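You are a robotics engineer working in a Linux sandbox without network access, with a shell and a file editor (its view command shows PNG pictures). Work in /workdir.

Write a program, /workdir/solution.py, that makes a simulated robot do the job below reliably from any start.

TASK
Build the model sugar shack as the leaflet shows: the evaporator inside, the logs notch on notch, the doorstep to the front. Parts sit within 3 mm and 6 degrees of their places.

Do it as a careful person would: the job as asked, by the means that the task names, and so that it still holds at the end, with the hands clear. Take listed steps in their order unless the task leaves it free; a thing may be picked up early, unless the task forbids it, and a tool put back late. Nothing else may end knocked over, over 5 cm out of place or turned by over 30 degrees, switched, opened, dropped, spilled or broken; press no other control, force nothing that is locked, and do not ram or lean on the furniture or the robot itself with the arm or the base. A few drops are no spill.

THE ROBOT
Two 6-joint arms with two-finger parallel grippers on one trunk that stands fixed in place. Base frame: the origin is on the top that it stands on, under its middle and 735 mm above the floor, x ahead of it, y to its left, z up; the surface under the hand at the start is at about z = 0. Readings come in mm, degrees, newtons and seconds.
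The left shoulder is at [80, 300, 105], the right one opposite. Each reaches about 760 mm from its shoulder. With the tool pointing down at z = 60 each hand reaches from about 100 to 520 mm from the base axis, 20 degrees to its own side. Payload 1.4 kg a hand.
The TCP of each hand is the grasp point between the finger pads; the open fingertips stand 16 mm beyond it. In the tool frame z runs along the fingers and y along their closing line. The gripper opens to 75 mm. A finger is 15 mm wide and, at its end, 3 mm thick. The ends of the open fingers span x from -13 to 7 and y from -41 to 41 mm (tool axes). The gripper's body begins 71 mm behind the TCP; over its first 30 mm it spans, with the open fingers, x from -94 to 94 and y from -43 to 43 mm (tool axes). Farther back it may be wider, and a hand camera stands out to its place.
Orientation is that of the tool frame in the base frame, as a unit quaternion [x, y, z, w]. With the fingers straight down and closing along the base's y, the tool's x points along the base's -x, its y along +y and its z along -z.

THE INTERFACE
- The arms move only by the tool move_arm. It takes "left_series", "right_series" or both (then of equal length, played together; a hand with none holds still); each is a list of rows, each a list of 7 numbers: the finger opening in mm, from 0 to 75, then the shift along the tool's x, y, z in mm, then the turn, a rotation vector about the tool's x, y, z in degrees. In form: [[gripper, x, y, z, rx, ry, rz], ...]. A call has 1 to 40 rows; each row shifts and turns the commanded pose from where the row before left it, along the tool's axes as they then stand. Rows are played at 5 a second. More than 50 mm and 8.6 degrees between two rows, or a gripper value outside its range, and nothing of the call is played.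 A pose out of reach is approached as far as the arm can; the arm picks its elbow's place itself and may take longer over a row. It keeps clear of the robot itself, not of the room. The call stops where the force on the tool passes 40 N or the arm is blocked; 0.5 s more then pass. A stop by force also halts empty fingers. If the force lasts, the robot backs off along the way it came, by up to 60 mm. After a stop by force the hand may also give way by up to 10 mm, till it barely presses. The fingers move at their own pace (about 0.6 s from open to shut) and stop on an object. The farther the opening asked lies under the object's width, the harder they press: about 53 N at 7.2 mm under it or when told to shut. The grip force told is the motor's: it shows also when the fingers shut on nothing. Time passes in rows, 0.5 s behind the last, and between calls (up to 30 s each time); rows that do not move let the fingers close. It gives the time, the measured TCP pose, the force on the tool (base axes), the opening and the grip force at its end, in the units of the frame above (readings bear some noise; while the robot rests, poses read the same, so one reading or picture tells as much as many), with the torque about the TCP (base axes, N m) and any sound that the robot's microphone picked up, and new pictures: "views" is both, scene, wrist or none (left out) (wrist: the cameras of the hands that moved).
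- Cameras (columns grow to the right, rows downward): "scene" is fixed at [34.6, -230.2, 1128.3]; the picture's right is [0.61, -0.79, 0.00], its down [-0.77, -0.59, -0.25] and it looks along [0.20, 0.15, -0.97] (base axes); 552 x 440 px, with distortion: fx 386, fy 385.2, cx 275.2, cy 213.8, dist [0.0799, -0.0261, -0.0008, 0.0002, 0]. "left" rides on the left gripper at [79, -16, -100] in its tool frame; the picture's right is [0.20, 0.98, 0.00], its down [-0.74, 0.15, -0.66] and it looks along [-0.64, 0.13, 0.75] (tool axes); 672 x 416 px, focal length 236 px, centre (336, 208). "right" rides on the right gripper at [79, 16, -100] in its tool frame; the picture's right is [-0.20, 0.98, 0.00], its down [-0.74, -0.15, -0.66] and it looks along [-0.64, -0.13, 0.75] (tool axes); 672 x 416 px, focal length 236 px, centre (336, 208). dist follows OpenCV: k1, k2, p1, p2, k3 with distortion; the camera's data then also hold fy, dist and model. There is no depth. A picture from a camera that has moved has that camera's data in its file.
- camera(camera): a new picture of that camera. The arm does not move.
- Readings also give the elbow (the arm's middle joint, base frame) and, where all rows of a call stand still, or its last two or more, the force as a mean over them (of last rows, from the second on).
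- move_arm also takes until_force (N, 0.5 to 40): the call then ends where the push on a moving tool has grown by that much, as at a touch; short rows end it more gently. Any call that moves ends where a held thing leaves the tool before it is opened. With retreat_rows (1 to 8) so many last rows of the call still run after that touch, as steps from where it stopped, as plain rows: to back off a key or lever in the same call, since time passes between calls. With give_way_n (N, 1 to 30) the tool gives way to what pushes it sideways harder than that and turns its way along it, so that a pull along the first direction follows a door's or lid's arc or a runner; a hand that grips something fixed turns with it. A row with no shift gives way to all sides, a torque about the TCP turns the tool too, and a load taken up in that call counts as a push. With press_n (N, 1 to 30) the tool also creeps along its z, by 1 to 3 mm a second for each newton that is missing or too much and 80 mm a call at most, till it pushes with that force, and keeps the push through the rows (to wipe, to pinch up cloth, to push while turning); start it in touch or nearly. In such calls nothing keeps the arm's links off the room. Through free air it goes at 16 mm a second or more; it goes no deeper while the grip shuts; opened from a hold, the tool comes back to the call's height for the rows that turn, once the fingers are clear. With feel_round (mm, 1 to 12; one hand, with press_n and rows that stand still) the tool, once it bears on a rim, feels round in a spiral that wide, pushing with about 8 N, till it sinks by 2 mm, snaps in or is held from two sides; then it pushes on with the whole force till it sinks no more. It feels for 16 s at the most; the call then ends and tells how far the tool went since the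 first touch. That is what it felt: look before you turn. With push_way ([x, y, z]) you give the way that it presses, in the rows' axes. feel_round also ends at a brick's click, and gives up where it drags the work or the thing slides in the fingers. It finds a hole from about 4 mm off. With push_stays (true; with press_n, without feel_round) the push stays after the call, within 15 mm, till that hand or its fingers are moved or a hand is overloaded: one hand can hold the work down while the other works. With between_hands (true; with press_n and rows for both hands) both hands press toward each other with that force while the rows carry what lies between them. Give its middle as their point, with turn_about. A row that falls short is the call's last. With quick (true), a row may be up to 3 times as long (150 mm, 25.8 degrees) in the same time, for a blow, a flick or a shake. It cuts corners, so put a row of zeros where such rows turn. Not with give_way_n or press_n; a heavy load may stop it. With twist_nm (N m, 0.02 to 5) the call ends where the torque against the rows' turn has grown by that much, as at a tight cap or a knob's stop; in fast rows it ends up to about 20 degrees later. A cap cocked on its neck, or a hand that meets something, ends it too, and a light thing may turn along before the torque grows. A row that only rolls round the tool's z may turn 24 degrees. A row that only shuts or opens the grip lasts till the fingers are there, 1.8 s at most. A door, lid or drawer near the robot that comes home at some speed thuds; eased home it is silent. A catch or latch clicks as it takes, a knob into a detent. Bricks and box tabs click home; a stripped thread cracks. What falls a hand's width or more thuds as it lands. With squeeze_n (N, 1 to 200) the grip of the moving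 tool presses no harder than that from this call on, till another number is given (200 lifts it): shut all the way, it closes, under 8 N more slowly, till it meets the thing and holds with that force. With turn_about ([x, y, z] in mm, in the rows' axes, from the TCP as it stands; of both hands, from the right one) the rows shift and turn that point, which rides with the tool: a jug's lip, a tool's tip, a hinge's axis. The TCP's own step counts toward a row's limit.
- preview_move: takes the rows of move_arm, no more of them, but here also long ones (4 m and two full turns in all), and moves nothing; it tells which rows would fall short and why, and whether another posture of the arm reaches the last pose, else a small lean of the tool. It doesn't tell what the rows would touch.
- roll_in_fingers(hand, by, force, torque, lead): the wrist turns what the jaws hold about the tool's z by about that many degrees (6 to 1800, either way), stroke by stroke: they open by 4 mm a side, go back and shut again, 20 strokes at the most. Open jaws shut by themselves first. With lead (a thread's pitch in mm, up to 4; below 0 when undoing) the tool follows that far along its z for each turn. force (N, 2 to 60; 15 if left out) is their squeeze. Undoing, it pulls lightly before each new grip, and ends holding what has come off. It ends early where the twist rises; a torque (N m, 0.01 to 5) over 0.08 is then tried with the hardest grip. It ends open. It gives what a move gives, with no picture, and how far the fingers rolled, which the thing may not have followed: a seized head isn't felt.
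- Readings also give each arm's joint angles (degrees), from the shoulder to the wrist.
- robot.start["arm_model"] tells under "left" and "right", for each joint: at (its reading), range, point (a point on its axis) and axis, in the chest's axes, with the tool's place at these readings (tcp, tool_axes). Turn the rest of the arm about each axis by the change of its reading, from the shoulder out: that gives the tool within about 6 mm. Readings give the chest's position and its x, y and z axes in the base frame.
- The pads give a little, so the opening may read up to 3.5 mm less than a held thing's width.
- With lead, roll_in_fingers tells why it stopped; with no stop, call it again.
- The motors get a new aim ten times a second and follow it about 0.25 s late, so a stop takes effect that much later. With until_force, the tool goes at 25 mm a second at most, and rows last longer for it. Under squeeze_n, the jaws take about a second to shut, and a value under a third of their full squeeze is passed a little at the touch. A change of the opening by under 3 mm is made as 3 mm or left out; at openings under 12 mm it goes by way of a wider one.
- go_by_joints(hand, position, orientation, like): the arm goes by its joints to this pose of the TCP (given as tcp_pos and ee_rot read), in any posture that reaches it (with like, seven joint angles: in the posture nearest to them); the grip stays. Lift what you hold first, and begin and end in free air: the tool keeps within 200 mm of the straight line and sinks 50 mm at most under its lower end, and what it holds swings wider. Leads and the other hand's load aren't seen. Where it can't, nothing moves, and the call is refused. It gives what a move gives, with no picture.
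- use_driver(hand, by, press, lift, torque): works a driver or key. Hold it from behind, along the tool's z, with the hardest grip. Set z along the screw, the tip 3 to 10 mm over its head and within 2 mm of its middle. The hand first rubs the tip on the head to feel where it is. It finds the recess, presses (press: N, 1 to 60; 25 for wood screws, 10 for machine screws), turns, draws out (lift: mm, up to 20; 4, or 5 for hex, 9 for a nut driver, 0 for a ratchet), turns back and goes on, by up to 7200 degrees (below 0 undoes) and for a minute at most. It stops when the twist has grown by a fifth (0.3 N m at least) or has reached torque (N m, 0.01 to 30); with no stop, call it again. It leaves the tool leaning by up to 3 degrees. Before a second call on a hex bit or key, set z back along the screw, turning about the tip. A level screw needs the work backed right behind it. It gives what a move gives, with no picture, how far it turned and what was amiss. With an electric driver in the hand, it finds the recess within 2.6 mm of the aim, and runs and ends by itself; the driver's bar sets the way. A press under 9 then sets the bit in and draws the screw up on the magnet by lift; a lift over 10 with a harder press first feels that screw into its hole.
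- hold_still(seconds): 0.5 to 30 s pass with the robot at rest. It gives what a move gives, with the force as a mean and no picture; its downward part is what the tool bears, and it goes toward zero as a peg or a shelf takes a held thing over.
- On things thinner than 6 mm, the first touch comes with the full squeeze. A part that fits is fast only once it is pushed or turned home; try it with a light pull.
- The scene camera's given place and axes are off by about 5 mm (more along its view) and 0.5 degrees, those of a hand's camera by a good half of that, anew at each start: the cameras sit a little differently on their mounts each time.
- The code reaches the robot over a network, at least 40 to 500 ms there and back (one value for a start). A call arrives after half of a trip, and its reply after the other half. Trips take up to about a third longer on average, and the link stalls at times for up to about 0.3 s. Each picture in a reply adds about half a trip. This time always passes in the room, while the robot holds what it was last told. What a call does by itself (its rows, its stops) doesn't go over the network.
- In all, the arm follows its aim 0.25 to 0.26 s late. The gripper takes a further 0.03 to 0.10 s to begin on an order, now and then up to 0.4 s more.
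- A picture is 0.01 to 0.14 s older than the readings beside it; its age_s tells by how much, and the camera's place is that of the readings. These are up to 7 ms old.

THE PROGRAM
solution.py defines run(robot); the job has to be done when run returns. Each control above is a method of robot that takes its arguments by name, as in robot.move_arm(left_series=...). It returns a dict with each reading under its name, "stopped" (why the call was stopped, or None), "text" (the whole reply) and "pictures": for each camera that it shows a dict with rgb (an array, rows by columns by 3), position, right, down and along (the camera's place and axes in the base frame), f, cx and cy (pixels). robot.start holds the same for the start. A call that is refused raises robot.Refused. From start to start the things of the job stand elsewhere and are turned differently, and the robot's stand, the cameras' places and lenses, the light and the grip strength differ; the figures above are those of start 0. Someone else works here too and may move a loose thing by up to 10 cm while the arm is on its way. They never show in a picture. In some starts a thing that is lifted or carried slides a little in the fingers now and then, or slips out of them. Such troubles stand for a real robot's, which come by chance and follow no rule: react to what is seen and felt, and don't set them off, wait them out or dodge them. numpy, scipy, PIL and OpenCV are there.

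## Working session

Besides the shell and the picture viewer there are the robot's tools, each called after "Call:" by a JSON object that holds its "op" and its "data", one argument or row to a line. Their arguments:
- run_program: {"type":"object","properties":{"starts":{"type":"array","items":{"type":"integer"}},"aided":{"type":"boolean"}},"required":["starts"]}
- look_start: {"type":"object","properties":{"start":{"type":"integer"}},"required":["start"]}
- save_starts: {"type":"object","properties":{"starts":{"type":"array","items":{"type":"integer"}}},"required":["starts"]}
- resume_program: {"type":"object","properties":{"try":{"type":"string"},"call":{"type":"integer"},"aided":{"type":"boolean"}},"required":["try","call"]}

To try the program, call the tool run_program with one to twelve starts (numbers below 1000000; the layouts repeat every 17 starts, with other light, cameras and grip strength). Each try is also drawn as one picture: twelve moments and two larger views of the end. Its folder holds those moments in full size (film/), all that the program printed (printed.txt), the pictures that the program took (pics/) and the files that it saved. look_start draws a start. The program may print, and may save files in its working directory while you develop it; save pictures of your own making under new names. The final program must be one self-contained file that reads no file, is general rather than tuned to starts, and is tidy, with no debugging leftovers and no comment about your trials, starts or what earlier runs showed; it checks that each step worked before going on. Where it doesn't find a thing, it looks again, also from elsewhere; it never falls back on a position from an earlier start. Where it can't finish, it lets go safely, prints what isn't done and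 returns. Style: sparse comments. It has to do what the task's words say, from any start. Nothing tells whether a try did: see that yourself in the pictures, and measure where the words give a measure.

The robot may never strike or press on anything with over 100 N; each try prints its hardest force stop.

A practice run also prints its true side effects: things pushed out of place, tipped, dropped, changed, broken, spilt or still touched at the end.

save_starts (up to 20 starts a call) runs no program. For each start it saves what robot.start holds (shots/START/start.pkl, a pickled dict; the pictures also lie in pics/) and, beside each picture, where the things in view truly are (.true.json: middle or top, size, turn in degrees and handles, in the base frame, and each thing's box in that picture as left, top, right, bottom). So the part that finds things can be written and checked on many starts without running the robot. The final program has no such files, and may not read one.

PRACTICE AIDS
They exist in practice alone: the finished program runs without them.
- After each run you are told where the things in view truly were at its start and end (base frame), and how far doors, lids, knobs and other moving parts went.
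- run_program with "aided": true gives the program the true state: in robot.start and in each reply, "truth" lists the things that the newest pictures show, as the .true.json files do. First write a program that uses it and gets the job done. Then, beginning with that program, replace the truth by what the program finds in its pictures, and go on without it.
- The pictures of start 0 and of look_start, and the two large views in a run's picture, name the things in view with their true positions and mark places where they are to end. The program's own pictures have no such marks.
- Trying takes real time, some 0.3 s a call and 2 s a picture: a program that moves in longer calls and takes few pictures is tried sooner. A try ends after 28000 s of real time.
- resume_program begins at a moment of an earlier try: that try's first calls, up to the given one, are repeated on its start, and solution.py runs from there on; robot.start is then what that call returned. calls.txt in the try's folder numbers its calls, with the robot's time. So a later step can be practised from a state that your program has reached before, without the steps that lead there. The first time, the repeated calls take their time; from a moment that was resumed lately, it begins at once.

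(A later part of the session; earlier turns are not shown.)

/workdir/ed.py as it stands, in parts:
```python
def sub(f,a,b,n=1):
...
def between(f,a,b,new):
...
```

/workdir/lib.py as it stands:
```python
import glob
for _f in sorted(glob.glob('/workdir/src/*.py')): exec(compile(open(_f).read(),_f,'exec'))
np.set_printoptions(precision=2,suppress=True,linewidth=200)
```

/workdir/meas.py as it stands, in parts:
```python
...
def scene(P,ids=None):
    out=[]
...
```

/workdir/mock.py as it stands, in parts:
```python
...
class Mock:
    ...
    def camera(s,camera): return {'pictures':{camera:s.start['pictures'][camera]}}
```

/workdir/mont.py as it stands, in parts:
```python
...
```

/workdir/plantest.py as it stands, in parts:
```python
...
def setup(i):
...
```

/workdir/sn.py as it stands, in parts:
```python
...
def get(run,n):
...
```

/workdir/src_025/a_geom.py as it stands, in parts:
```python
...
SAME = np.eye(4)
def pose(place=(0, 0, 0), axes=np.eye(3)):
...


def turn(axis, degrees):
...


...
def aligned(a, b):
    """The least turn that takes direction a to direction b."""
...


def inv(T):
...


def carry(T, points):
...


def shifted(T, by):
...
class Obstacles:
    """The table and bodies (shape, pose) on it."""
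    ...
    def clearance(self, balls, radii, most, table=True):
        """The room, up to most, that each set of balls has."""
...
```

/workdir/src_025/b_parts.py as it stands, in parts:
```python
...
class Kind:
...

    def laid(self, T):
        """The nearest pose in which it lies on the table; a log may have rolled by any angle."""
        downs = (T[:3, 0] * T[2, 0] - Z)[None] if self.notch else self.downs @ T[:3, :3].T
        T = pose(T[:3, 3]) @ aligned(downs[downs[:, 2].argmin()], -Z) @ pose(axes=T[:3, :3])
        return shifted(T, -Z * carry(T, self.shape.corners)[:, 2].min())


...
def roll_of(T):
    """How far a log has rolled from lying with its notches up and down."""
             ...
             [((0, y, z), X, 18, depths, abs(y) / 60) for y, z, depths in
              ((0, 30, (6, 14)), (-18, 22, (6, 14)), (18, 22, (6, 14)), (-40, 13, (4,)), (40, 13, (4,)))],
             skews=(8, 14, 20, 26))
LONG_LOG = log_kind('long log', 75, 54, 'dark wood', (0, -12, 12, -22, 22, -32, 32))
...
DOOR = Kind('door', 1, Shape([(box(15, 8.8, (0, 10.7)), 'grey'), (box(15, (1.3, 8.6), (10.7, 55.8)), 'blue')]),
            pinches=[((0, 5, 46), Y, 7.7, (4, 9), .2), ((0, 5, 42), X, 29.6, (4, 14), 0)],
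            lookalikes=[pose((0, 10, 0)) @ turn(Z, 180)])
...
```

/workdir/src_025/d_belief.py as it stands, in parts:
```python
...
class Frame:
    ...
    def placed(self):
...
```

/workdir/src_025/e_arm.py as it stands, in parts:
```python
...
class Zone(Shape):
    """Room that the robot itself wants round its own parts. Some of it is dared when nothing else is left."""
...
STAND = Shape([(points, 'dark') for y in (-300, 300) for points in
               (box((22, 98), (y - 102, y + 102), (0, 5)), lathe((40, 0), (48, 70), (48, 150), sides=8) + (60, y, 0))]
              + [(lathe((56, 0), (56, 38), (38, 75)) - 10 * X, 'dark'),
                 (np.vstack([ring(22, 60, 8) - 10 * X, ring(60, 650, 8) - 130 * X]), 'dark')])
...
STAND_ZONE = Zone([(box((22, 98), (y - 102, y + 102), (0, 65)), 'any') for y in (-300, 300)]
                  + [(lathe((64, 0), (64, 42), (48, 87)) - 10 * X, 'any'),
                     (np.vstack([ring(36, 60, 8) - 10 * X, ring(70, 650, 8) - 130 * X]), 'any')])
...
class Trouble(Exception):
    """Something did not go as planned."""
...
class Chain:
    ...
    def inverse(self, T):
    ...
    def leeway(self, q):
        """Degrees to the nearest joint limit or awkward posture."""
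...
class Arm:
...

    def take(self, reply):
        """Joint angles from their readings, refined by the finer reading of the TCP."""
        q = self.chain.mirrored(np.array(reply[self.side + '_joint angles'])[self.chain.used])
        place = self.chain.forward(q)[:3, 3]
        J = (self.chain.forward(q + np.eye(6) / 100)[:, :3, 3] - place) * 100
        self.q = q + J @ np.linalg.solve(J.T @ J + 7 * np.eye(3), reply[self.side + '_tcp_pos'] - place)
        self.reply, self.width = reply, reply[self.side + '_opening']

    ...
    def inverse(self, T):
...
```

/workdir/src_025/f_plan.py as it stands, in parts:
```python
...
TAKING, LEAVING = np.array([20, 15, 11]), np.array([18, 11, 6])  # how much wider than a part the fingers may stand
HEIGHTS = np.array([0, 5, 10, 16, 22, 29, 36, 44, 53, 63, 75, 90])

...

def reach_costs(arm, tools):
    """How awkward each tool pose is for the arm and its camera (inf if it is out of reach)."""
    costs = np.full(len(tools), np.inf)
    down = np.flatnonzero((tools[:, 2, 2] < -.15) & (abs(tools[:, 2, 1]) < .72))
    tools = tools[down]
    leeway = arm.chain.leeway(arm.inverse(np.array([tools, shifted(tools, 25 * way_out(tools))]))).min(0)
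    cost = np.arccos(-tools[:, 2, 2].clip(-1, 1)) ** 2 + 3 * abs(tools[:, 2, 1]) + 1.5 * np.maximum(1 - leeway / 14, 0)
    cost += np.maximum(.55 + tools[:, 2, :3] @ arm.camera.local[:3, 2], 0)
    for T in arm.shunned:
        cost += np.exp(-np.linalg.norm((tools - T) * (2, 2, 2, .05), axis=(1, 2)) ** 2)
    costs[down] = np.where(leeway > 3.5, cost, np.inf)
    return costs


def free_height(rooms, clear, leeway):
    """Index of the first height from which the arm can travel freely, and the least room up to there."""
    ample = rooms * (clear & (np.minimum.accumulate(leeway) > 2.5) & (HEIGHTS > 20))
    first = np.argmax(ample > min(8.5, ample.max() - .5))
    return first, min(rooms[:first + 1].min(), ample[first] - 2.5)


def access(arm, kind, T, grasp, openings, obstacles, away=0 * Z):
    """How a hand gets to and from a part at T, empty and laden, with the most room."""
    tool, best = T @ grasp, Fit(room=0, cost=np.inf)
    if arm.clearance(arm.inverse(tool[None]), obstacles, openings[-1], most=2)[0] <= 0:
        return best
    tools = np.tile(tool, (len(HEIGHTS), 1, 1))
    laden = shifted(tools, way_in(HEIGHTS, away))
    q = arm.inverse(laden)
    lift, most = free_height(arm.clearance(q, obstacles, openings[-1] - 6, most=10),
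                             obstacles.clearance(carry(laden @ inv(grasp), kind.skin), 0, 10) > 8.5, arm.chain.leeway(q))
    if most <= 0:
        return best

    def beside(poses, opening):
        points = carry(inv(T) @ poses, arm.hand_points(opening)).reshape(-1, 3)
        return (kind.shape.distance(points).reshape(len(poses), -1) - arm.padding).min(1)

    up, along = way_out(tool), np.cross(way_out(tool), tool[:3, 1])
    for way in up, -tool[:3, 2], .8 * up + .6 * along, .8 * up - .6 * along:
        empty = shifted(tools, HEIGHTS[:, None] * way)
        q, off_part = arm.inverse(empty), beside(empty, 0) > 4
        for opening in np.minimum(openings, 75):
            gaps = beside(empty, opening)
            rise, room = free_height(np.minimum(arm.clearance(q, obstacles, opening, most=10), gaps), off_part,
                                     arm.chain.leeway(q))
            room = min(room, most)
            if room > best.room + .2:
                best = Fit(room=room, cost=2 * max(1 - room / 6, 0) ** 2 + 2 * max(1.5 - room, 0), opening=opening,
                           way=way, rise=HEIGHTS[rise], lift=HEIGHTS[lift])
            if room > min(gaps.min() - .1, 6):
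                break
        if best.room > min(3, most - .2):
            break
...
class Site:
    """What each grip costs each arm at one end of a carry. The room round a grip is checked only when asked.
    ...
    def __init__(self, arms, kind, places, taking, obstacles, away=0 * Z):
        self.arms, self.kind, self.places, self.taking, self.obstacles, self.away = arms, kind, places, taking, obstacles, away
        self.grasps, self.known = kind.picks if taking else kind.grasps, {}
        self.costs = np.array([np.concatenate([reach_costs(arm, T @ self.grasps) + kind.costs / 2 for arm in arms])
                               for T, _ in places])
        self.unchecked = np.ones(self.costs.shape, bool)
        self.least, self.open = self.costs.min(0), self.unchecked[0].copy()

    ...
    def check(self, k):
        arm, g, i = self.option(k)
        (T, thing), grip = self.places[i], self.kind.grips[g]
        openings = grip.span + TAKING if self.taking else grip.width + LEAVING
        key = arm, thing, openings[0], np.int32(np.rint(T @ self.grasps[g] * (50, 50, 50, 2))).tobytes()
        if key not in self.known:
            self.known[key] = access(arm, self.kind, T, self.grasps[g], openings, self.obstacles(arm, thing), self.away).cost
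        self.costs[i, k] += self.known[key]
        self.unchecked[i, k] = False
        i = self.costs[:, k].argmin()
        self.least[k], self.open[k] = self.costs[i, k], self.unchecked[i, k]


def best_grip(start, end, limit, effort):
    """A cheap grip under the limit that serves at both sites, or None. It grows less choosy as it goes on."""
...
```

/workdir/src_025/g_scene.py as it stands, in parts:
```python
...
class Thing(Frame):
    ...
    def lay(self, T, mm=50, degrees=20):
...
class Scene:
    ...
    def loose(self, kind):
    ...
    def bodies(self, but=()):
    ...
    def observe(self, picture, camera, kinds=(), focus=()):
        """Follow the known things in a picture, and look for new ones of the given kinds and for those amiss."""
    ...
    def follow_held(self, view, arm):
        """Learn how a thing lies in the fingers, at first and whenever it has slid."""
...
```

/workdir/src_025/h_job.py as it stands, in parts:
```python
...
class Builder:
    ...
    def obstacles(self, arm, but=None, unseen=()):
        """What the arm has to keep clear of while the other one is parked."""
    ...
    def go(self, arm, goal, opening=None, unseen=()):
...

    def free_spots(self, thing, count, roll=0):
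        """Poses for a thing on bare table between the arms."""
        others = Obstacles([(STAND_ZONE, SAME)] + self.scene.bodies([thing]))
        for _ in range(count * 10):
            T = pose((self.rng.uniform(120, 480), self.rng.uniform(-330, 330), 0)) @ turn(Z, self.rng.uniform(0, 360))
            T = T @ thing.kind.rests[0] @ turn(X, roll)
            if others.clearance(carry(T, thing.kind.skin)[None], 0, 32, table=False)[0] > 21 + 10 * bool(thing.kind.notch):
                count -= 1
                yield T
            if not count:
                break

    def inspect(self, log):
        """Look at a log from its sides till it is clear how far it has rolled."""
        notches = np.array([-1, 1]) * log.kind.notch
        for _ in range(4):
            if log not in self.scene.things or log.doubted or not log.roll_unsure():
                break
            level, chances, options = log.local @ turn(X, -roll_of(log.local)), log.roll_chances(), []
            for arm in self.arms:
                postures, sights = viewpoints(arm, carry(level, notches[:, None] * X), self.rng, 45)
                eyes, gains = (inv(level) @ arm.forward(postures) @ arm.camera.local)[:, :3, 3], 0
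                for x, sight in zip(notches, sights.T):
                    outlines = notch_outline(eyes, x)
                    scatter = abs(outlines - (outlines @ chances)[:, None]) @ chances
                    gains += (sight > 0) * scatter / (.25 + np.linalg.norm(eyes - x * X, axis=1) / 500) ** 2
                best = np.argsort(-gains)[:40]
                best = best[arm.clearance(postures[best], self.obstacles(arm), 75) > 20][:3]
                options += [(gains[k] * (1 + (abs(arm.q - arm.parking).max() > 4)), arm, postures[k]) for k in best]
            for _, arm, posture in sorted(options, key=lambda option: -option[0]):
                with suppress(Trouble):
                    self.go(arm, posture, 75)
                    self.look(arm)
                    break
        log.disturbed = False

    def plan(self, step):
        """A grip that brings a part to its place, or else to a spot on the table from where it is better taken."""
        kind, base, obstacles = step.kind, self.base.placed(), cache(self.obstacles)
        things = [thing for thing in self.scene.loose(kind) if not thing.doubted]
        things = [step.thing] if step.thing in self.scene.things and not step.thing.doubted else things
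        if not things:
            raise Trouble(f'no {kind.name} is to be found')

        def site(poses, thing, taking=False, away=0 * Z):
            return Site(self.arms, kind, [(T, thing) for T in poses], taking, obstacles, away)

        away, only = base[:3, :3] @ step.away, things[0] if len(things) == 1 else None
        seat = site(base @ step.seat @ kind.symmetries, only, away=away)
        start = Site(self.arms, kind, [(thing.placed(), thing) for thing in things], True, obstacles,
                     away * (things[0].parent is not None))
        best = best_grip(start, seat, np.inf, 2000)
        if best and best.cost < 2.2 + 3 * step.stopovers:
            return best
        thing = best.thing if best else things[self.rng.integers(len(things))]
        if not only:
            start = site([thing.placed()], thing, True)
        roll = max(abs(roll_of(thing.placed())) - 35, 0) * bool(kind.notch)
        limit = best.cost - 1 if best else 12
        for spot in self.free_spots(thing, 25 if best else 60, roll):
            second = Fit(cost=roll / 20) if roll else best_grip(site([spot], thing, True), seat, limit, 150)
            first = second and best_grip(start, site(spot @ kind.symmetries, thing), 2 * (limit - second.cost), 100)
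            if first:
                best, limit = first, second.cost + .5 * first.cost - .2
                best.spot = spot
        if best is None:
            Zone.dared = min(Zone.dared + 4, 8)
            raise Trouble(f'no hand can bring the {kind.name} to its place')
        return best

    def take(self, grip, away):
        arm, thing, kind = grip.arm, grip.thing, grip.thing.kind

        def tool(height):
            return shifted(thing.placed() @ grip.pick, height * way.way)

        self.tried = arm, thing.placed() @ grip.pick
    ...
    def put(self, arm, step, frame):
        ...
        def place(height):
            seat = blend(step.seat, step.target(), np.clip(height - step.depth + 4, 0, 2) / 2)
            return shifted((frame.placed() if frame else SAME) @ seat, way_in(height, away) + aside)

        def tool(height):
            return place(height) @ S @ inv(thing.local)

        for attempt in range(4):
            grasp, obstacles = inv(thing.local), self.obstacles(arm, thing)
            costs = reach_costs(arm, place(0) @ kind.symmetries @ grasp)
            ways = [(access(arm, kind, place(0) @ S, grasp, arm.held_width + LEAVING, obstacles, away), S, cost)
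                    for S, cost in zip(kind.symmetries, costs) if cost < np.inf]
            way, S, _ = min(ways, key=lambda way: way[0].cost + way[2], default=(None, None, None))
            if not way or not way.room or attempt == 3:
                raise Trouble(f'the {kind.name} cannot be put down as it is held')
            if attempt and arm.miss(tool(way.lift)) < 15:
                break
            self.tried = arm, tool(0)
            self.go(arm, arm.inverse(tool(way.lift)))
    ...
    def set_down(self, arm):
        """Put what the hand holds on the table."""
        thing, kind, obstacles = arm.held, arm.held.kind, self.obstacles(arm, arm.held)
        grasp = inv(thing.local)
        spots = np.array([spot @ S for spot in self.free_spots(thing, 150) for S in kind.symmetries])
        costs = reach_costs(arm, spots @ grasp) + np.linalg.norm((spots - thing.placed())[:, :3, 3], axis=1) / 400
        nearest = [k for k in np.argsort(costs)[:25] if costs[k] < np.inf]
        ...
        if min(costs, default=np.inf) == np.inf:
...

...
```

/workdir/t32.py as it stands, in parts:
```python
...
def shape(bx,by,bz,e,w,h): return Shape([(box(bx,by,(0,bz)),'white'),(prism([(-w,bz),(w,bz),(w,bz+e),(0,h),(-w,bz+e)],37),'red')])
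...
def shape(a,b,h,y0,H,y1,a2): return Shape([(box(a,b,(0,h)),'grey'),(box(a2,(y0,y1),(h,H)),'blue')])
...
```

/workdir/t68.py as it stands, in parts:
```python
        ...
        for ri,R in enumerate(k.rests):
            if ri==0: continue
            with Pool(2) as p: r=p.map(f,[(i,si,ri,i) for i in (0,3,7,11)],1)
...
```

```bash
cd /workdir && f(){ echo "=== $1 $2"; awk "/^STEP $2 /{p=1} /^STEP $(( $2 + 1 )) /{p=0} p" runs/$1/trace.txt | grep -v "nudge\|base shift\|held fit\|SEATS\|TRUTH\|CHECK" | cut -c1-${3:-170}; }; f 025_start24 2; f 025_start25 6; f 025_start26 18; f 025_start18 14 200
```

```text
=== 025_start24 2
STEP 2 short log t258 call 145
 PLAN short log left cost 0.2 at [260. 472.   9.] grasp [-0.  0. 12.] w 18 18.0 tilt 0 spot None cpu 0.4
  travel right t267 1 to [ 161. -608.  436.] q [ 70. -12.  62.  62.  90.  -0.] err [-0.42  1.4   1.74]
  grip 38.0 -> 38.0 0.1
  travel left t273 1 to [260. 472.  42.] q [-39.  10. 113.  54.  93.  -7.] err [-0.4  -0.37 -0.76]
  look #29 left call 151 shift [-1.76 -0.86 -0.51 -0.64 -0.11  0.11] sho0.94 sho0.96 sho0.93 sho0.95 + [] - [] ? []
  grip 8 -> 16.4 47.7
  look #30 left call 162 shift [-0.68  0.37 -0.35 -0.02  0.03 -0.11] sho0.95 sho0.95 sho0.92 sho0.94 + [] - [] ? []
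 PUT call 162
  travel left t295 3 to [344. -13.  63.] q [ 55.  38.  68.  71.  92. -70.] err [-0.79  0.06 -1.87]
  look #31 left call 165 shift [-0.91  2.33 -3.16  0.29  0.17  0.05] roo0.94 gab0.97 + [] - [] ? []
  travel left t305 5 to [343. -13.  63.] q [43. 32. 77. 68. 92. 99.] err [-1.02 -0.22 -2.48]
  look #32 left call 168 shift [-1.02  0.39 -0.21  0.23 -0.08 -0.33] lea0.88 cup0.97 lon0.97 lon0.99 sho0.96 + [] - [] ? []
  travel left t315 5 to [344. -13.  64.] q [ 55.  38.  66.  72.  92. -70.] err [-0.21  0.68 -1.39]
  look #33 left call 171 shift [-0.46  0.46 -0.12  0.04  0.01  0.31] roo0.98 gab0.97 + [] - [] ? []
 TROUBLE the short log cannot be put down as it is held call 171
STEP 2 short log t316 call 171
 PUT call 171
  travel left t324 5 to [344. -13.  63.] q [43. 32. 77. 67. 92. 98.] err [-0.26  0.28 -1.69]
  look #34 left call 174 shift [-0.56  0.23 -0.47  0.11  0.01 -0.33] lea0.88 cup0.94 lon0.96 lon0.99 sho0.96 + [] - [] ? []
  look #35 left call 178 shift [ 0.11  0.66 -0.5   0.02  0.08  0.11] lea0.85 cup0.81 lon0.97 lon0.99 sho0.96 + [] - [] ? []
  felt -1.3 err [-1.38 -0.24 -1.38  0.09  0.02 -0.22]
  look #36 left call 192 shift [ 1.36  0.56  0.2  -0.18  0.    0.27] cup0.80 lon0.98 lon0.97 sho0.97 + [] - [] ? []
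  LOWER True err [ 0.04  0.35 -1.09] [-1.18 -0.1   0.02  0.07]
  held truth [304.0, 21.0] -33.0 2:0,-1,0
  grip 29 -> 28.4 0.0
  look #37 left call 200 shift [ 0.05 -0.37 -0.74  0.04 -0.03 -0.02] lea0.88 cup0.97 lon0.96 lon0.98 sho0.96 + [] - [] ? []
=== 025_start25 6
STEP 6 short log t399 call 312
 PLAN short log left cost 0.2 at [447. 433.   9.] grasp [-0.  0. 12.] w 18 18.0 tilt 0 spot None cpu 0.4
  travel left t405 3 to [447. 433.  42.] q [-16.  44.  64.  72.  92. -14.] err [ 0.22  0.41 -0.77]
  grip 38.0 -> 38.4 0.0
  look #53 left call 316 shift [ 1.63 -0.22  0.29 -0.14  0.27 -0.01] lon0.81 lon0.97 lon0.98 sho0.97 sho0.90 sho0.88 + [] - [] ? []
  grip 8 -> 16.6 45.3
  look #54 left call 327 shift [-0.13  0.26 -0.43 -0.06  0.09  0.01] lon0.90 lon0.98 lon0.98 sho1.00 sho0.92 sho0.90 + [] - [] ? []
 PUT call 327
  travel left t422 3 to [239.  75.  82.] q [ 44.   8. 105.  66.  92.  64.] err [ 0.43  0.16 -0.34]
  look #55 left call 330 shift [-1.18 -0.34  0.08  0.35 -0.28  0.11] cup0.90 lon0.98 sho0.94 sho0.96 + [] - [] ? []
  travel left t430 3 to [238.  75.  82.] q [  60.    1.  113.   65.   91. -100.] err [-0.82 -0.35 -0.38]
  look #56 left call 333 shift [ 0.1  -0.02 -0.    0.12  0.01 -0.13] bar1.00 lon0.98 + [] - [] ? []
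  travel left t439 3 to [238.  75.  81.] q [ 44.   9. 105.  65.  91.  63.] err [-0.21  0.09 -1.04]
  look #57 left call 336 shift [-0.59 -0.16  0.29  0.08 -0.04 -0.15] cup0.94 lon0.98 sho0.89 sho0.96 + [] - [] ? []
 TROUBLE the short log cannot be put down as it is held call 336
STEP 6 short log t440 call 336
 PUT call 336
  travel left t447 3 to [239.  75.  81.] q [  60.    1.  113.   65.   92. -100.] err [ 0.06 -0.19 -0.52]
  look #58 left call 339 shift [-0.63 -0.39 -0.47  0.    0.03  0.29] bar1.00 lon1.00 + [] - [] ? []
  look #59 left call 342 shift [-0.61 -0.07 -1.03  0.08 -0.01 -0.31] bar1.00 lon0.99 + [] - [] ? []
  felt -0.8 err [ 0.19  0.54 -0.8   0.03 -0.02  0.11]
  look #60 left call 351 shift [-0.7  -0.78  0.03 -0.03  0.01 -0.18] bar1.00 lon0.99 + [] - [] ? []
  LOWER True err [-0.52 -0.23 -0.78] [-0.79  0.   -0.01 -0.07]
  held truth [260.0, 20.0] 107.0 6:1,0,1
  grip 29 -> 28.5 0.0
  look #61 left call 358 shift [-0.03 -0.14 -0.21 -0.01 -0.01 -0.05] bar0.99 lon0.99 + [] - [] ? []
=== 025_start26 18
STEP 18 barrel t1213 call 931
 PLAN barrel right cost 2.8 at [ 457. -428.    0.] grasp [-4.  2. 47.] w 26 26.0 tilt 20 spot None cpu 3.1
  travel left t1224 3 to [157. 597. 422.] q [-70. -12.  62.  62.  90.   0.] err [-0.26 -1.5  -0.64]
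  travel right t1231 4 to [ 457. -424.   68.] q [ 4. 37. 75. 69. 70. 78.] err [-0.42  0.23 -1.33]
  grip 46.0 -> 46.4 0.1
  look #149 right call 937 shift [ 1.74 -0.88 -0.39  0.16 -0.04  0.17] bar0.83 chi0.83 + [] - [] ? []
  grip 16 -> 24.4 45.5
  look #150 right call 947 shift [ 0.19  0.14 -0.43 -0.01 -0.05 -0.01] chi0.84 bar0.90 + [] - [] ? []
 PUT call 947
 TROUBLE the barrel cannot be put down as it is held call 947
STEP 18 barrel t1242 call 947
 PUT call 947
 TROUBLE the barrel cannot be put down as it is held call 947
 PUT call 947
  travel right t1246 4 to [ 414. -325.   69.] q [-11.  12. 110.  50.  70. 102.] err [-0.97 -0.14 -1.58]
  look #151 right call 950 shift [-1.51 -1.02 -0.06 -0.24  0.07 -0.04] lea0.94 chi0.90 + [] - [] ? []
  felt 0.5 err [-0.07 -0.43  0.46 -0.13  0.09 -0.03]
  grip 44 -> 44.4 0.1
  look #152 right call 964 shift [ 0.34  0.48 -0.18  0.03 -0.01  0.06] bar0.89 chi0.90 + [] - [] ? []
STEP 18 barrel t1259 call 964
 PLAN barrel right cost 2.8 at [ 416. -329.   -0.] grasp [-4.  2. 47.] w 26 26.0 tilt 20 spot None cpu 3.0
  travel right t1264 1 to [ 414. -325.   68.] q [-11.  12. 110.  51.  71. 102.] err [-0.46  0.06 -1.12]
  grip 46.0 -> 44.4 0.1
  look #153 right call 968 shift [ 0.09  0.02  0.12 -0.01 -0.    0.03] lea0.94 bar0.91 chi0.91 + [] - [] ? []
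  grip 16 -> 24.0 55.6
  look #154 right call 981 shift [-0.02  0.22  0.   -0.02  0.    0.01] chi0.92 bar0.86 + [] - [] ? []
 PUT call 981
  travel right t1285 5 to [418. -49.  83.] q [-22.  48.  51.  85. 110. -73.] err [-0.85 -0.94 -2.12]
  look #155 right call 984 shift [ 1.6  -1.59 -0.37 -0.04  0.14 -0.36] lea1.00 + [] - [] ? []
  look #156 right call 988 shift [-0.8  -0.38 -0.78 -0.09  0.1   0.03] lea1.00 + [] - [] ? []
  felt -1.3 err [-0.31 -1.12 -1.31 -0.11  0.06  0.1 ]
  look #157 right call 1003 shift [-0.13  1.08 -0.26  0.02 -0.   -0.03] lea0.92 + [] - [] ? []
  LOWER True err [-0.43 -0.02 -1.54] [-1.56 -0.08  0.06  0.07]
  held truth [335.0, -40.0] 176.0 
  grip 32 -> 32.0 0.0
  look #158 right call 1010 shift [-0.75  1.41  0.72  0.04 -0.09  0.14] lea1.00 + [] - [] ? []
=== 025_start18 14
STEP 14 gable t1159 call 697
 PLAN gable right cost 1.5 at [ 630. -253.   -0.] grasp [ 0. -1. 32.] w 18 26.4 tilt 24 spot [220.  51.   0.] cpu 1.0
  travel left t1168 3 to [168. 604. 432.] q [-70. -12.  62.  62.  90.  -0.] err [ 0.19 -0.78  0.26]
  grip 46.4 -> 46.1 0.1
  travel right t1177 1 to [ 619. -253.   74.] q [  5.  61.  32.  75. 108. -93.] err [ 0.24 -1.05  0.02]
  look #116 right call 703 shift [-2.67 -1.62 -0.9   0.11  0.03  0.  ] roo0.95 cup0.84 gab0.94 chi0.88 + [] - [] ? []
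 TROUBLE the gable does not lie as planned call 703
STEP 14 gable t1178 call 703
 PLAN gable right cost 1.7 at [ 631. -252.   -0.] grasp [-0. -0. 32.] w 18 30.0 tilt 20 spot [231.  -2.   0.] cpu 1.1
  travel right t1188 4 to [ 615. -251.   75.] q [-11.  58.  34.  72.  82.  72.] err [ 0.01 -1.03  1.58]
  grip 50.0 -> 49.9 0.1
  look #117 right call 707 shift [-3.15 -1.23 -1.57 -0.09 -0.13 -0.17] roo0.95 gab0.87 + [] - [] ? []
 TROUBLE the gable does not lie as planned call 707
STEP 14 gable t1190 call 707
 PLAN gable right cost 1.8 at [ 630. -252.   -0.] grasp [-0.  0. 32.] w 18 30.0 tilt 22 spot [278.  44.   0.] cpu 1.2
  travel right t1200 4 to [ 615. -249.   74.] q [  -5.   52.   45.   69.   74. -103.] err [0.24 0.45 0.45]
  look #118 right call 710 shift [-1.82  1.66 -1.1   0.07 -0.01  0.25] gab0.95 chi0.91 + [] - [] ? ['cupola']
  grip 8 -> 16.8 50.5
  look #119 right call 726 shift [ 0.57  0.17  0.04 -0.06 -0.02  0.03] chi0.97 gab0.91 + [] - [] ? ['cupola']
 PUT call 726
  travel right t1232 5 to [278.  43.  50.] q [-59.  34.  78.  68.  97.  60.] err [ 0.05 -0.75 -1.53]
  look #120 right call 729 shift [-0.46 -0.8  -0.22 -0.33  0.01 -0.27]  + [] - [] ? ['cupola']
  felt 0.9 err [ 0.35 -0.35  0.84 -0.01 -0.06 -0.03]
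  grip 36 -> 35.8 0.1
  look #121 right call 745 shift [-0.61  0.91 -0.32  0.06  0.06  0.18] gab0.90 + [] - [] ? ['cupola']
 SEARCH ['cupola']
  travel right t1260 1 to [267. -53. 216.] q [-71.  -1.  96.  81.  58. 110.] err [ 0.37 -0.18  0.11]
  grip 75 -> 74.6 0.0
  look #122 right call 749 shift [ 0.47  0.41 -0.51  0.11  0.23 -0.11] roo0.99 cup0.95 gab0.92 gab0.92 + [] - [] ? []
 searched; missing [] t1263 [('lea', 566, 147), ('bas', 402, 128), ('lon', 436, 127), ('lon', 436, 129), ('lon', 368, 119), ('sho', 409, 69), ('sho', 395, 176), ('sho', 409, 70), ('lon', 368, 119), ('
STEP 14 gable t1263 call 749
 PLAN gable left cost 0.4 at [278.  44.   0.] grasp [-0. -1. 32.] w 18 18.0 tilt 20 spot None cpu 0.0
  travel right t1275 1 to [ 170. -607.  451.] q [ 70. -12.  62.  62.  90.   0.] err [-0.61  1.76  1.04]
  travel left t1282 3 to [277.  46.  75.] q [ 50.   5. 110.  44.  86.  -8.] err [-0.65  1.4  -1.32]
  grip 38.0 -> 38.6 0.1
  look #123 left call 755 shift [-0.02  0.9  -0.11  0.09 -0.03  0.28] roo1.00 bar1.00 gab0.91 gab0.99 + [] - [] ? []
  grip 8 -> 16.8 56.2
  look #124 left call 768 shift [-0.53 -0.33 -0.58 -0.02  0.06 -0.18] bar0.98 gab0.96 gab0.90 + [] - [] ? []
 PUT call 768
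  travel left t1307 5 to [407.  70. 130.] q [ 36.  25.  73.  67. 103.  40.] err [-1.1   0.04 -0.47]
  look #125 left call 771 shift [-0.57 -1.02  0.02 -0.09  0.13 -0.12] lea0.90 roo0.98 + [] - [] ? []
  look #126 left call 775 shift [ 0.29  0.27  0.39  0.   -0.18  0.09] lea0.87 roo0.98 + [] - [] ? []
  felt -1.1 err [-0.12  0.16 -1.08  0.04 -0.    0.07]
  look #127 left call 789 shift [ 0.53  0.55  0.3   0.06 -0.04  0.06] lea0.93 roo0.99 gab0.89 + [] - [] ? []
  LOWER True err [0.35 0.81 0.01] [-0.61  0.2  -0.6   0.03]
  held truth [396.0, 126.0] -84.0 14:-1,1,0
  grip 36 -> 35.8 0.1
  look #128 left call 798 shift [ 0.37  0.73  0.24 -0.   -0.03  0.19] lea1.00 roo0.94 + [] - [] ? []
```

```bash
cd /workdir && cat > t69.py <<'E'
from sn import *
for n in (150,154):
    s=get('025_start26',n);B=s.B;arm=s.arm;view=s.S.observe(s.picture,s.camera);s.S.follow_held(view,arm)
    step=B.steps[18];thing=arm.held;kind=thing.kind;frame=B.base;away=frame.placed()[:3,:3]@step.away
    grasp,obs=inv(thing.local),B.obstacles(arm,thing);P=frame.placed()@step.seat
    costs=reach_costs(arm,P@kind.symmetries@grasp)
    print(n,'grasp',grasp[:3,3],grasp[:3,2],grasp[:3,1])
    for S,c in zip(kind.symmetries,costs):
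        if c<np.inf:
            w=access(arm,kind,P@S,grasp,arm.held_width+LEAVING,obs,away);q=arm.inverse(P@S@grasp)
            print(round(np.degrees(np.arctan2(S[1,0],S[0,0]))),'%.2f room %.1f'%(c,w.room),q.round(),'%.1f'%arm.clearance(q[None],obs,32)[0],end=' | ')
    print()
E
python3 t69.py
```

```text
150 grasp [-3.33  2.19 48.12] [ 0.3  -0.17 -0.94] [-0.5  -0.87 -0.01]
155 1.12 room 0.0 [-49.  45.  61.  77.  71.  69.] -11.1 | 160 0.68 room 0.0 [-49.  42.  66.  74.  71.  74.] -9.3 | 165 0.26 room 0.0 [-49.  39.  71.  70.  71.  79.] -10.2 | 170 0.14 room 0.0 [-49.  36.  76.  66.  70.  84.] -12.2 | 175 0.14 room 0.0 [-49.  34.  80.  63.  70.  89.] -10.9 | 180 0.14 room 0.0 [-49.  31.  84.  59.  71.  95.] -12.2 | -175 0.14 room 0.0 [-49.  29.  88.  56.  71. 100.] -11.0 | -170 0.35 room 0.0 [-48.  26.  92.  53.  72. 106.] -12.0 | -165 0.96 room 0.0 [-48.  24.  95.  50.  72. 112.] -11.4 | -50 0.77 room 0.0 [ -22.   28.   90.   54.  110. -110.] -6.5 | -45 0.17 room 0.0 [ -22.   30.   86.   58.  110. -104.] -4.8 | -40 0.14 room 0.0 [-22.  33.  82.  61. 111. -99.] -3.3 | -35 0.14 room 0.0 [-22.  35.  78.  64. 111. -93.] -2.9 | -30 0.14 room 0.0 [-22.  38.  73.  68. 111. -88.] -3.2 | -25 0.49 room 0.0 [-22.  41.  68.  72. 110. -83.] -2.8 | -20 0.91 room 0.0 [-22.  44.  63.  76. 110. -78.] -0.8 | 
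154 grasp [-3.43  2.02 48.06] [ 0.3  -0.17 -0.94] [-0.5  -0.87  0.  ]
155 1.16 room 0.0 [-48.  46.  60.  78.  72.  69.] -11.1 | 160 0.72 room 0.0 [-49.  43.  65.  74.  71.  74.] -9.2 | 165 0.30 room 0.0 [-49.  40.  70.  70.  71.  79.] -10.1 | 170 0.12 room 0.0 [-49.  37.  75.  67.  71.  84.] -12.3 | 175 0.12 room 0.0 [-49.  34.  79.  63.  71.  89.] -11.1 | 180 0.12 room 0.0 [-49.  32.  83.  60.  71.  95.] -12.4 | -175 0.12 room 0.0 [-49.  29.  87.  57.  71. 100.] -11.2 | -170 0.33 room 0.0 [-48.  27.  91.  53.  72. 106.] -11.8 | -165 0.94 room 0.0 [-48.  24.  94.  50.  72. 112.] -11.2 | -50 0.78 room 0.0 [ -22.   27.   90.   54.  110. -110.] -6.8 | -45 0.18 room 0.0 [ -22.   30.   87.   57.  110. -105.] -5.1 | -40 0.12 room 0.0 [-22.  32.  83.  60. 110. -99.] -3.5 | -35 0.12 room 0.0 [-22.  35.  78.  64. 111. -94.] -2.7 | -30 0.12 room 0.0 [-22.  38.  74.  67. 110. -88.] -3.4 | -25 0.39 room 0.0 [-22.  40.  69.  71. 110. -83.] -2.9 | -20 0.80 room 0.0 [-22.  43.  64.  75. 110. -78.] -1.1 | -15 1.25 room 2.0 [-23.  46.  59.  79. 109. -73.] 2.0 | 
```

View /workdir/runs/025_start26/film.png

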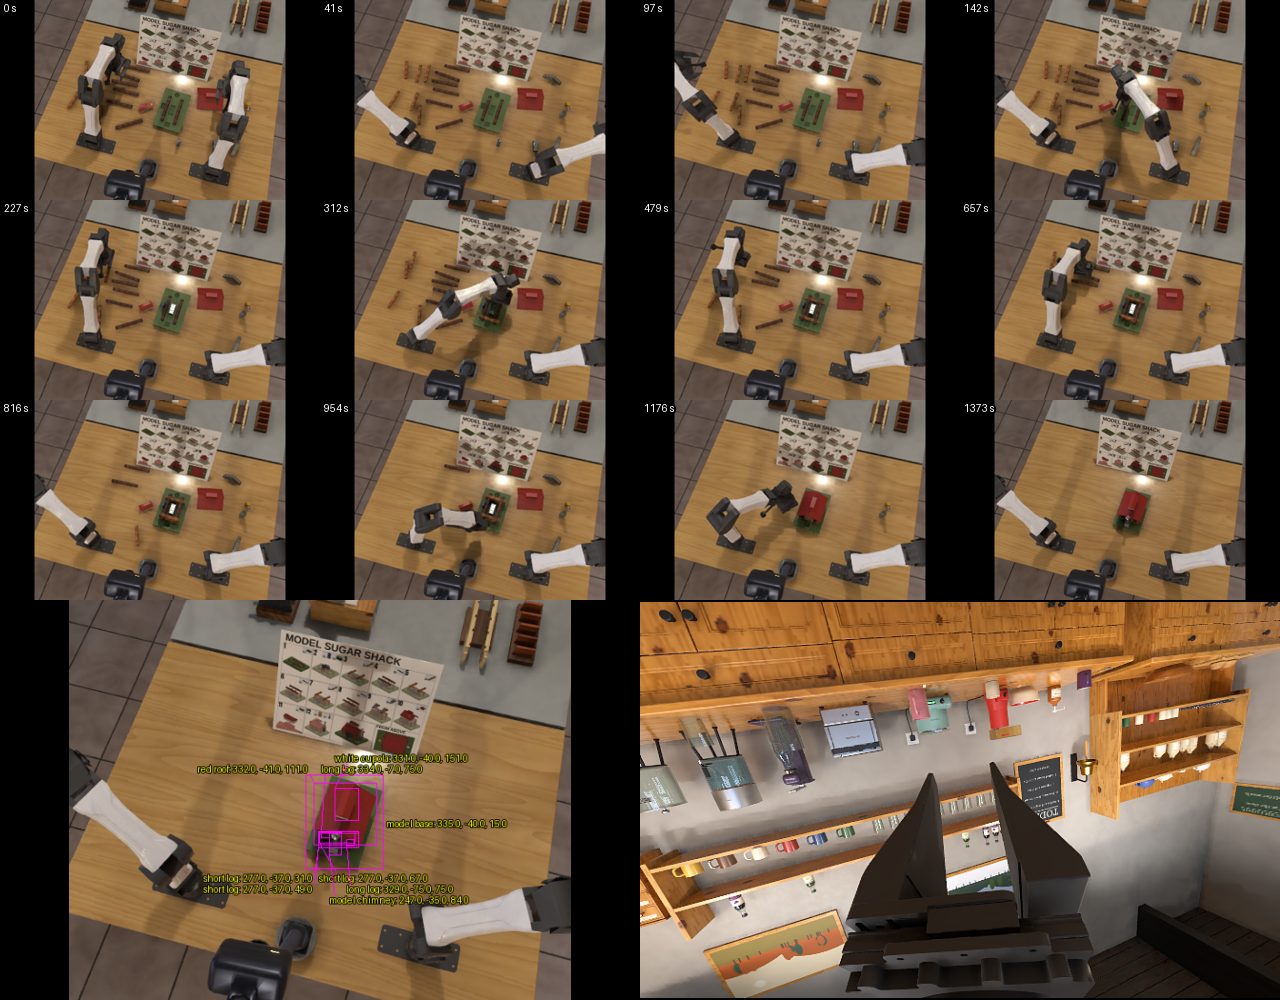

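```bash
cd /workdir && cat ed.py && python3 - <<'E'
from ed import *
sub(P,'''def reach_costs(arm, tools):
    """How awkward each tool pose is for the arm and its camera (inf if it is out of reach)."""''','''def reach_costs(arm, tools, spare=0):
    """How awkward each tool pose is for the arm and its camera (inf if it is out of reach, with degrees to spare)."""''')
sub(P,"np.where(leeway > 3.5, cost, np.inf)","np.where(leeway > 2 + spare, cost, np.inf)")
sub(P,"np.minimum.accumulate(leeway) > 2.5","np.minimum.accumulate(leeway) > 1.3")
sub(P,"def access(arm, kind, T, grasp, openings, obstacles, away=0 * Z):","def access(arm, kind, T, grasp, openings, obstacles, away=0 * Z, spare=0):")
sub(P,'''    lift, most = free_height(arm.clearance(q, obstacles, openings[-1] - 6, most=10),
                             obstacles.clearance(carry(laden @ inv(grasp), kind.skin), 0, 10) > 8.5, arm.chain.leeway(q))''',
'''    lifted_clear = obstacles.clearance(carry(laden @ inv(grasp), kind.skin), 0, 10) > 8.5
    lift, most = free_height(arm.clearance(q, obstacles, openings[-1] - 6, most=10), lifted_clear,
                             arm.chain.leeway(q) - spare)''')
sub(P,'''off_part,
                                     arm.chain.leeway(q))''','''off_part,
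                                     arm.chain.leeway(q) - spare)''')
sub(P,'''        self.arms, self.kind, self.places, self.taking, self.obstacles, self.away = arms, kind, places, taking, obstacles, away
        self.grasps, self.known = kind.picks if taking else kind.grasps, {}
        self.costs = np.array([np.concatenate([reach_costs(arm, T @ self.grasps) + kind.costs / 2 for arm in arms])
                               for T, _ in places])''','''        self.arms, self.kind, self.places, self.taking = arms, kind, places, taking
        self.obstacles, self.away, self.known = obstacles, away, {}
        self.grasps = kind.picks if taking else kind.grasps
        self.costs = np.array([np.concatenate([reach_costs(arm, T @ self.grasps, SPARE) + kind.costs / 2
                                               for arm in arms]) for T, _ in places])''')
sub(P,'''            self.known[key] = access(arm, self.kind, T, self.grasps[g], openings, self.obstacles(arm, thing), self.away).cost''',
'''            obstacles = self.obstacles(arm, thing)
            self.known[key] = access(arm, self.kind, T, self.grasps[g], openings, obstacles, self.away, SPARE).cost''')
sub(P,'''HEIGHTS = np''','''SPARE = 1.5  # degrees that a plan keeps from the joints' limits, beyond what carrying it out needs
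HEIGHTS = np''')
sub(H,'''            costs = reach_costs(arm, place(0) @ kind.symmetries @ grasp)
''','''            tools = place(0) @ kind.symmetries @ grasp
            costs = reach_costs(arm, tools) + attempt * abs(arm.chain.inverse(tools) - arm.q).max(1) / 200
''')
E
cat > t70.py <<'E'
from t68 import *
i,si,ri=0,1,2
for i,si,ri in ((0,1,2),(7,1,2),(3,0,1),(3,18,1)):
    B=setup(i);rng=np.random.default_rng(i);S=B.scene
    st=B.steps[si];t=S.loose(st.kind)[0];st.thing=t;p=t.placed()[:3,3]
    for k in range(200):
        T=pose((*(p[:2]+rng.normal(0,25+k/3,2)+(np.array([330,0])-p[:2])*rng.uniform(0,.4)),0))@turn(Z,rng.uniform(0,360))@st.kind.rests[ri]
        if Obstacles([(STAND,SAME)]+S.bodies([t])).clearance(carry(T,t.kind.skin)[None],0,32,table=False)[0]>3: break
    t.lay(T,1,1);k=st.kind;print(k.name,T[:3,3],'up axis',T[:3,2])
    for arm in B.arms:
        c=reach_costs(arm,T@k.picks);obs=B.obstacles(arm,t)
        for g in np.argsort(c):
            if c[g]<np.inf and k.grasps[g][2,2]<-.3:
                w=access(arm,k,T,k.picks[g],k.grips[g].span+TAKING,obs);U=T@k.picks[g]
                print(arm.side[0],'tilt%.0f/%.0f'%(np.degrees(np.arccos(-U[2,2])),np.degrees(np.arccos(-k.grasps[g][2,2]))),'c%.1f r%.1f'%(c[g],w.room),end='; ')
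    print()
E
python3 t70.py | cut -c1-1500
```

```text
def sub(f,a,b,n=1):
    s=open(f).read();assert s.count(a)>=1,(f,a);assert n==0 or s.count(a)==n,(f,a,s.count(a));open(f,'w').write(s.replace(a,b))
def between(f,a,b,new):
    s=open(f).read();i=s.index(a);j=s.index(b,i+1) if b else len(s);open(f,'w').write(s[:i]+new+s[j:])
GEO,B,V,K,A,P,G,H=['/workdir/src/%s.py'%n for n in 'a_geom b_parts c1_vision d_belief e_arm f_plan g_scene h_job'.split()]
evaporator [ 384.02 -227.33   11.8 ] up axis [-0.1   0.99  0.  ]
l tilt40/50 c0.9 r0.0; l tilt40/50 c0.9 r0.0; l tilt50/40 c1.3 r0.0; l tilt50/40 c1.3 r0.0; l tilt60/30 c1.8 r0.0; l tilt60/30 c1.8 r0.0; l tilt70/20 c2.4 r0.0; l tilt70/20 c2.4 r0.0; l tilt80/10 c3.0 r0.0; l tilt80/10 c3.0 r0.0; r tilt20/70 c0.1 r0.0; r tilt20/70 c0.1 r0.0; r tilt20/70 c0.2 r1.9; r tilt20/70 c0.2 r5.6; r tilt30/60 c0.3 r0.0; r tilt30/60 c0.3 r0.0; r tilt40/50 c0.8 r0.0; r tilt40/50 c0.9 r0.0; r tilt30/60 c1.2 r0.0; r tilt30/60 c1.3 r0.0; r tilt50/40 c1.9 r0.0; r tilt50/40 c2.0 r0.0; 
evaporator [ 399.64 -368.07   11.8 ] up axis [0.9  0.43 0.  ]

door [175.33 -79.73  15.  ] up axis [-0.54 -0.84  0.  ]
r tilt20/70 c0.2 r6.1; r tilt20/70 c0.2 r3.6; r tilt30/60 c0.5 r0.0; r tilt30/60 c0.5 r0.0; r tilt40/50 c0.9 r0.0; r tilt40/50 c1.0 r0.0; r tilt50/40 c2.2 r0.0; r tilt50/40 c2.3 r0.0; 
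barrel [ 402.47 -234.25   12.89] up axis [0.87 0.49 0.  ]
l tilt36/70 c2.5 r0.0; l tilt36/70 c2.7 r0.0; l tilt36/70 c2.9 r0.0; 
```

```bash
cd /workdir && python3 - <<'E'
from ed import *
between(H,"    def free_spots(","    def inspect(",'''    def free_spots(self, thing, attitudes):
        """A pose for a thing on bare table between the arms, in each of these attitudes."""
        others, kind = Obstacles([(STAND_ZONE, SAME)] + self.scene.bodies([thing])), thing.kind
        for attitude in attitudes:
            for x, y, yaw in self.rng.uniform((120, -330, 0), (480, 330, 360), (20, 3)):
                T = pose((x, y, 0)) @ turn(Z, yaw) @ attitude
                if others.clearance(carry(T, kind.skin)[None], 0, 32, table=False)[0] > (31 if kind.notch else 21):
                    yield T
                    break

''')
between(H,"    def plan(","    def take(",'''    def plan(self, step):
        """A grip that brings a part to its place, or else to a spot on the table from where it is better taken."""
        kind, base, obstacles = step.kind, self.base.placed(), cache(self.obstacles)
        things = [thing for thing in self.scene.loose(kind) if not thing.doubted]
        things = [step.thing] if step.thing in self.scene.things and not step.thing.doubted else things
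        if not things:
            raise Trouble(f'no {kind.name} is to be found')

        def site(poses, thing, taking=False, away=0 * Z):
            return Site(self.arms, kind, [(T, thing) for T in poses], taking, obstacles, away)

        def detour(start, attitudes, onward, limit):
            """The best grip to a spot in one of the attitudes; onward(spot, limit) tells what the rest costs."""
            found = None
            for spot in self.free_spots(thing, attitudes):
                second = onward(spot, limit)
                first = second and best_grip(start, site(spot @ kind.symmetries, thing), 2 * (limit - second.cost), 100)
                if first:
                    found, limit = first, second.cost + .5 * first.cost - .2
                    found.spot = spot
            return found

        def to_seat(spot, limit):
            return best_grip(site([spot], thing, True), seat, limit, 150)

        def stand_up(T, limit, count=6):
            leaning = [kind.leaning(T, lean) for lean in np.linspace(.05, .3, count)]
            return detour(site([T], thing, True), leaning, lambda spot, _: Fit(cost=10 * (1 - spot[2, 2])), limit)

        away, only = base[:3, :3] @ step.away, things[0] if len(things) == 1 else None
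        seat = site(base @ step.seat @ kind.symmetries, only, away=away)
        start = Site(self.arms, kind, [(thing.placed(), thing) for thing in things], True, obstacles,
                     away * (things[0].parent is not None))
        best = best_grip(start, seat, np.inf, 2000)
        if best and best.cost < 2.2 + 3 * step.stopovers:
            return best
        thing = best.thing if best else things[self.rng.integers(len(things))]
        T, count, limit = thing.placed(), 25 if best else 60, best.cost - 1 if best else 12
        start, roll = start if only else site([T], thing, True), abs(roll_of(T)) - 35
        if kind.notch and roll > 0:
            better = detour(start, [kind.rests[0] @ turn(X, roll)] * count, lambda *_: Fit(cost=roll / 20), limit)
        elif kind.notch or T[2, 2] > .5:
            better = detour(start, [kind.rests[0]] * count, to_seat, limit)
        else:
            better = stand_up(T, limit, count) or detour(start, [shifted(T, -T[:3, 3] * (1, 1, 0))] * 40, stand_up, limit)
        if not better and not best:
            Zone.dared = min(Zone.dared + 4, 8)
            raise Trouble(f'no hand can bring the {kind.name} to its place')
        return better or best

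''')
sub(H,"        spots = np.array([spot @ S for spot in self.free_spots(thing, 150) for S in kind.symmetries])\n",
"""        attitudes = [kind.rests[0]] * 120 + [kind.laid(pose(axes=thing.placed()[:3, :3]))] * 40
        spots = np.array([spot @ S for spot in self.free_spots(thing, attitudes) for S in kind.symmetries])
""")
sub(B,'''    def laid(self, T):''','''    def leaning(self, T, lean):
        """Set up from lying as at T, all but for a lean (in radians) that it overcomes when let go."""
        attitude = aligned(Z + lean * T[2, :3], Z)
        return shifted(attitude, Z * (12 * lean - carry(attitude, self.shape.corners)[:, 2].min()))

    def laid(self, T):''')
sub(B,'''((0, 30, (6, 14)), (-18, 22, (6, 14)), (18, 22, (6, 14)), (-40, 13, (4,)), (40, 13, (4,)))],''','''((0, 30, (6, 14)), (-18, 22, (6, 14)), (18, 22, (6, 14)), (-40, 13, (4,)), (40, 13, (4,)))]
             + [((0, 0, 24.5), Z, 49, (2,), 2)],''')
sub(B,'''((0, 5, 42), X, 29.6, (4, 14), 0)],''','''((0, 5, 42), X, 29.6, (4, 14), 0),
                     ((0, 3, 42), X, 29.6, (0,), 1)],''')
sub(P,"np.flatnonzero((tools[:, 2, 2] < -.15) & (abs(tools[:, 2, 1]) < .72))","np.flatnonzero(tools[:, 2, 2] < -.15)")
sub(P,"    cost += np.maximum(.55 + tools[:, 2, :3] @ arm.camera.local[:3, 2], 0)","    cost += np.maximum(.55 + tools[:, 2, :3] @ arm.camera.local[:3, 2], 0) + 2 * (abs(tools[:, 2, 1]) > .72)")
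E
sed -i "s/            if ri==0: continue/            if ri==0 or R[2,2]<-.4 or k.notch: continue/" t68.py; timeout 570 python3 t68.py door evaporator gable chimney
```

```text
Traceback (most recent call last):
  File "/workdir/t68.py", line 1, in <module>
    from plantest import *
  File "/workdir/plantest.py", line 2, in <module>
    from replay import *
  File "/workdir/replay.py", line 1, in <module>
    from lib import *
  File "/workdir/lib.py", line 2, in <module>
    for _f in sorted(glob.glob('/workdir/src/*.py')): exec(compile(open(_f).read(),_f,'exec'))
                                                      ~~~~^^^^^^^^^^^^^^^^^^^^^^^^^^^^^^^^^^^^
  File "/workdir/src/b_parts.py", line 152, in <module>
    DOOR = Kind('door', 1, Shape([(box(15, 8.8, (0, 10.7)), 'grey'), (box(15, (1.3, 8.6), (10.7, 55.8)), 'blue')]),
  File "/workdir/src/b_parts.py", line 28, in __init__
    self.grips = [grip for pinch in pinches for grip in self.pinched(*pinch, skews)]
                                                        ~~~~~~~~~~~~^^^^^^^^^^^^^^^
  File "/workdir/src/b_parts.py", line 43, in pinched
    drawbacks = .3 * (1 - depth / max(depths)) + self.bulky * (.6 - middle[0] * np.sign(grasp[0, 0]) / 30)
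                          ~~~~~~^~~~~~~~~~~~~
ZeroDivisionError: division by zero
```

```bash
cd /workdir && python3 - <<'E'
from ed import *
sub(B,'''((0, 5, 42), X, 29.6, (4, 14), 0),
                     ((0, 3, 42), X, 29.6, (0,), 1)],''','''((0, 5, 42), X, 29.6, (4, 14), 0)]
            + [((0, y, 42), X, 29.6, (1,), 1.5) for y in (2, 6)],''')
E
timeout 570 python3 t68.py door evaporator gable chimney
```

```text
door down [-1. -0. -0.] 2.1*/0.0*/0.1(0s) 2.3*/0.3*/0.1(1s) 1.9*/0.2(0s) 2.2(0s)
door down [ 1. -0. -0.] 7.7*/0.3(0s) 1.8*/0.3(0s) 1.5*/0.1(0s) 1.5*/0.0(0s)
door down [-0.  1. -0.] 3.5*/0.1(0s) 1.5*/4.0*/0.1(9s) 3.9*/0.0(1s) 3.4*/0.0(1s)
door down [-0.   -0.98  0.22] 4.3*/0.5(0s) 4.5*/0.1(0s) 1.6*/4.3*/0.2(7s) 3.6*/0.1(1s)
evaporator down [-1. -0. -0.] 1.7*/0.4(0s) 1.8*/0.4(0s) 1.8*/0.0(0s) 1.1*/0.0(1s)
evaporator down [-0.  1. -0.] 0.4*/1.6*/0.5(8s) 2.1*/0.0(1s) 0.4*/2.0*/0.4(8s) 4.1*/0.0(1s)
gable down [-1. -0. -0.] X/X/X/X/X(102s) X/X/X/X/X(109s) X/X/X/X/X(119s) X/X/X/X/X(114s)
chimney down [-1. -0. -0.] 0.4*/2.0*/3.3(34s) 3.8*/3.3(4s) 2.1*/1.5(2s) 1.6*/1.2(2s)
```

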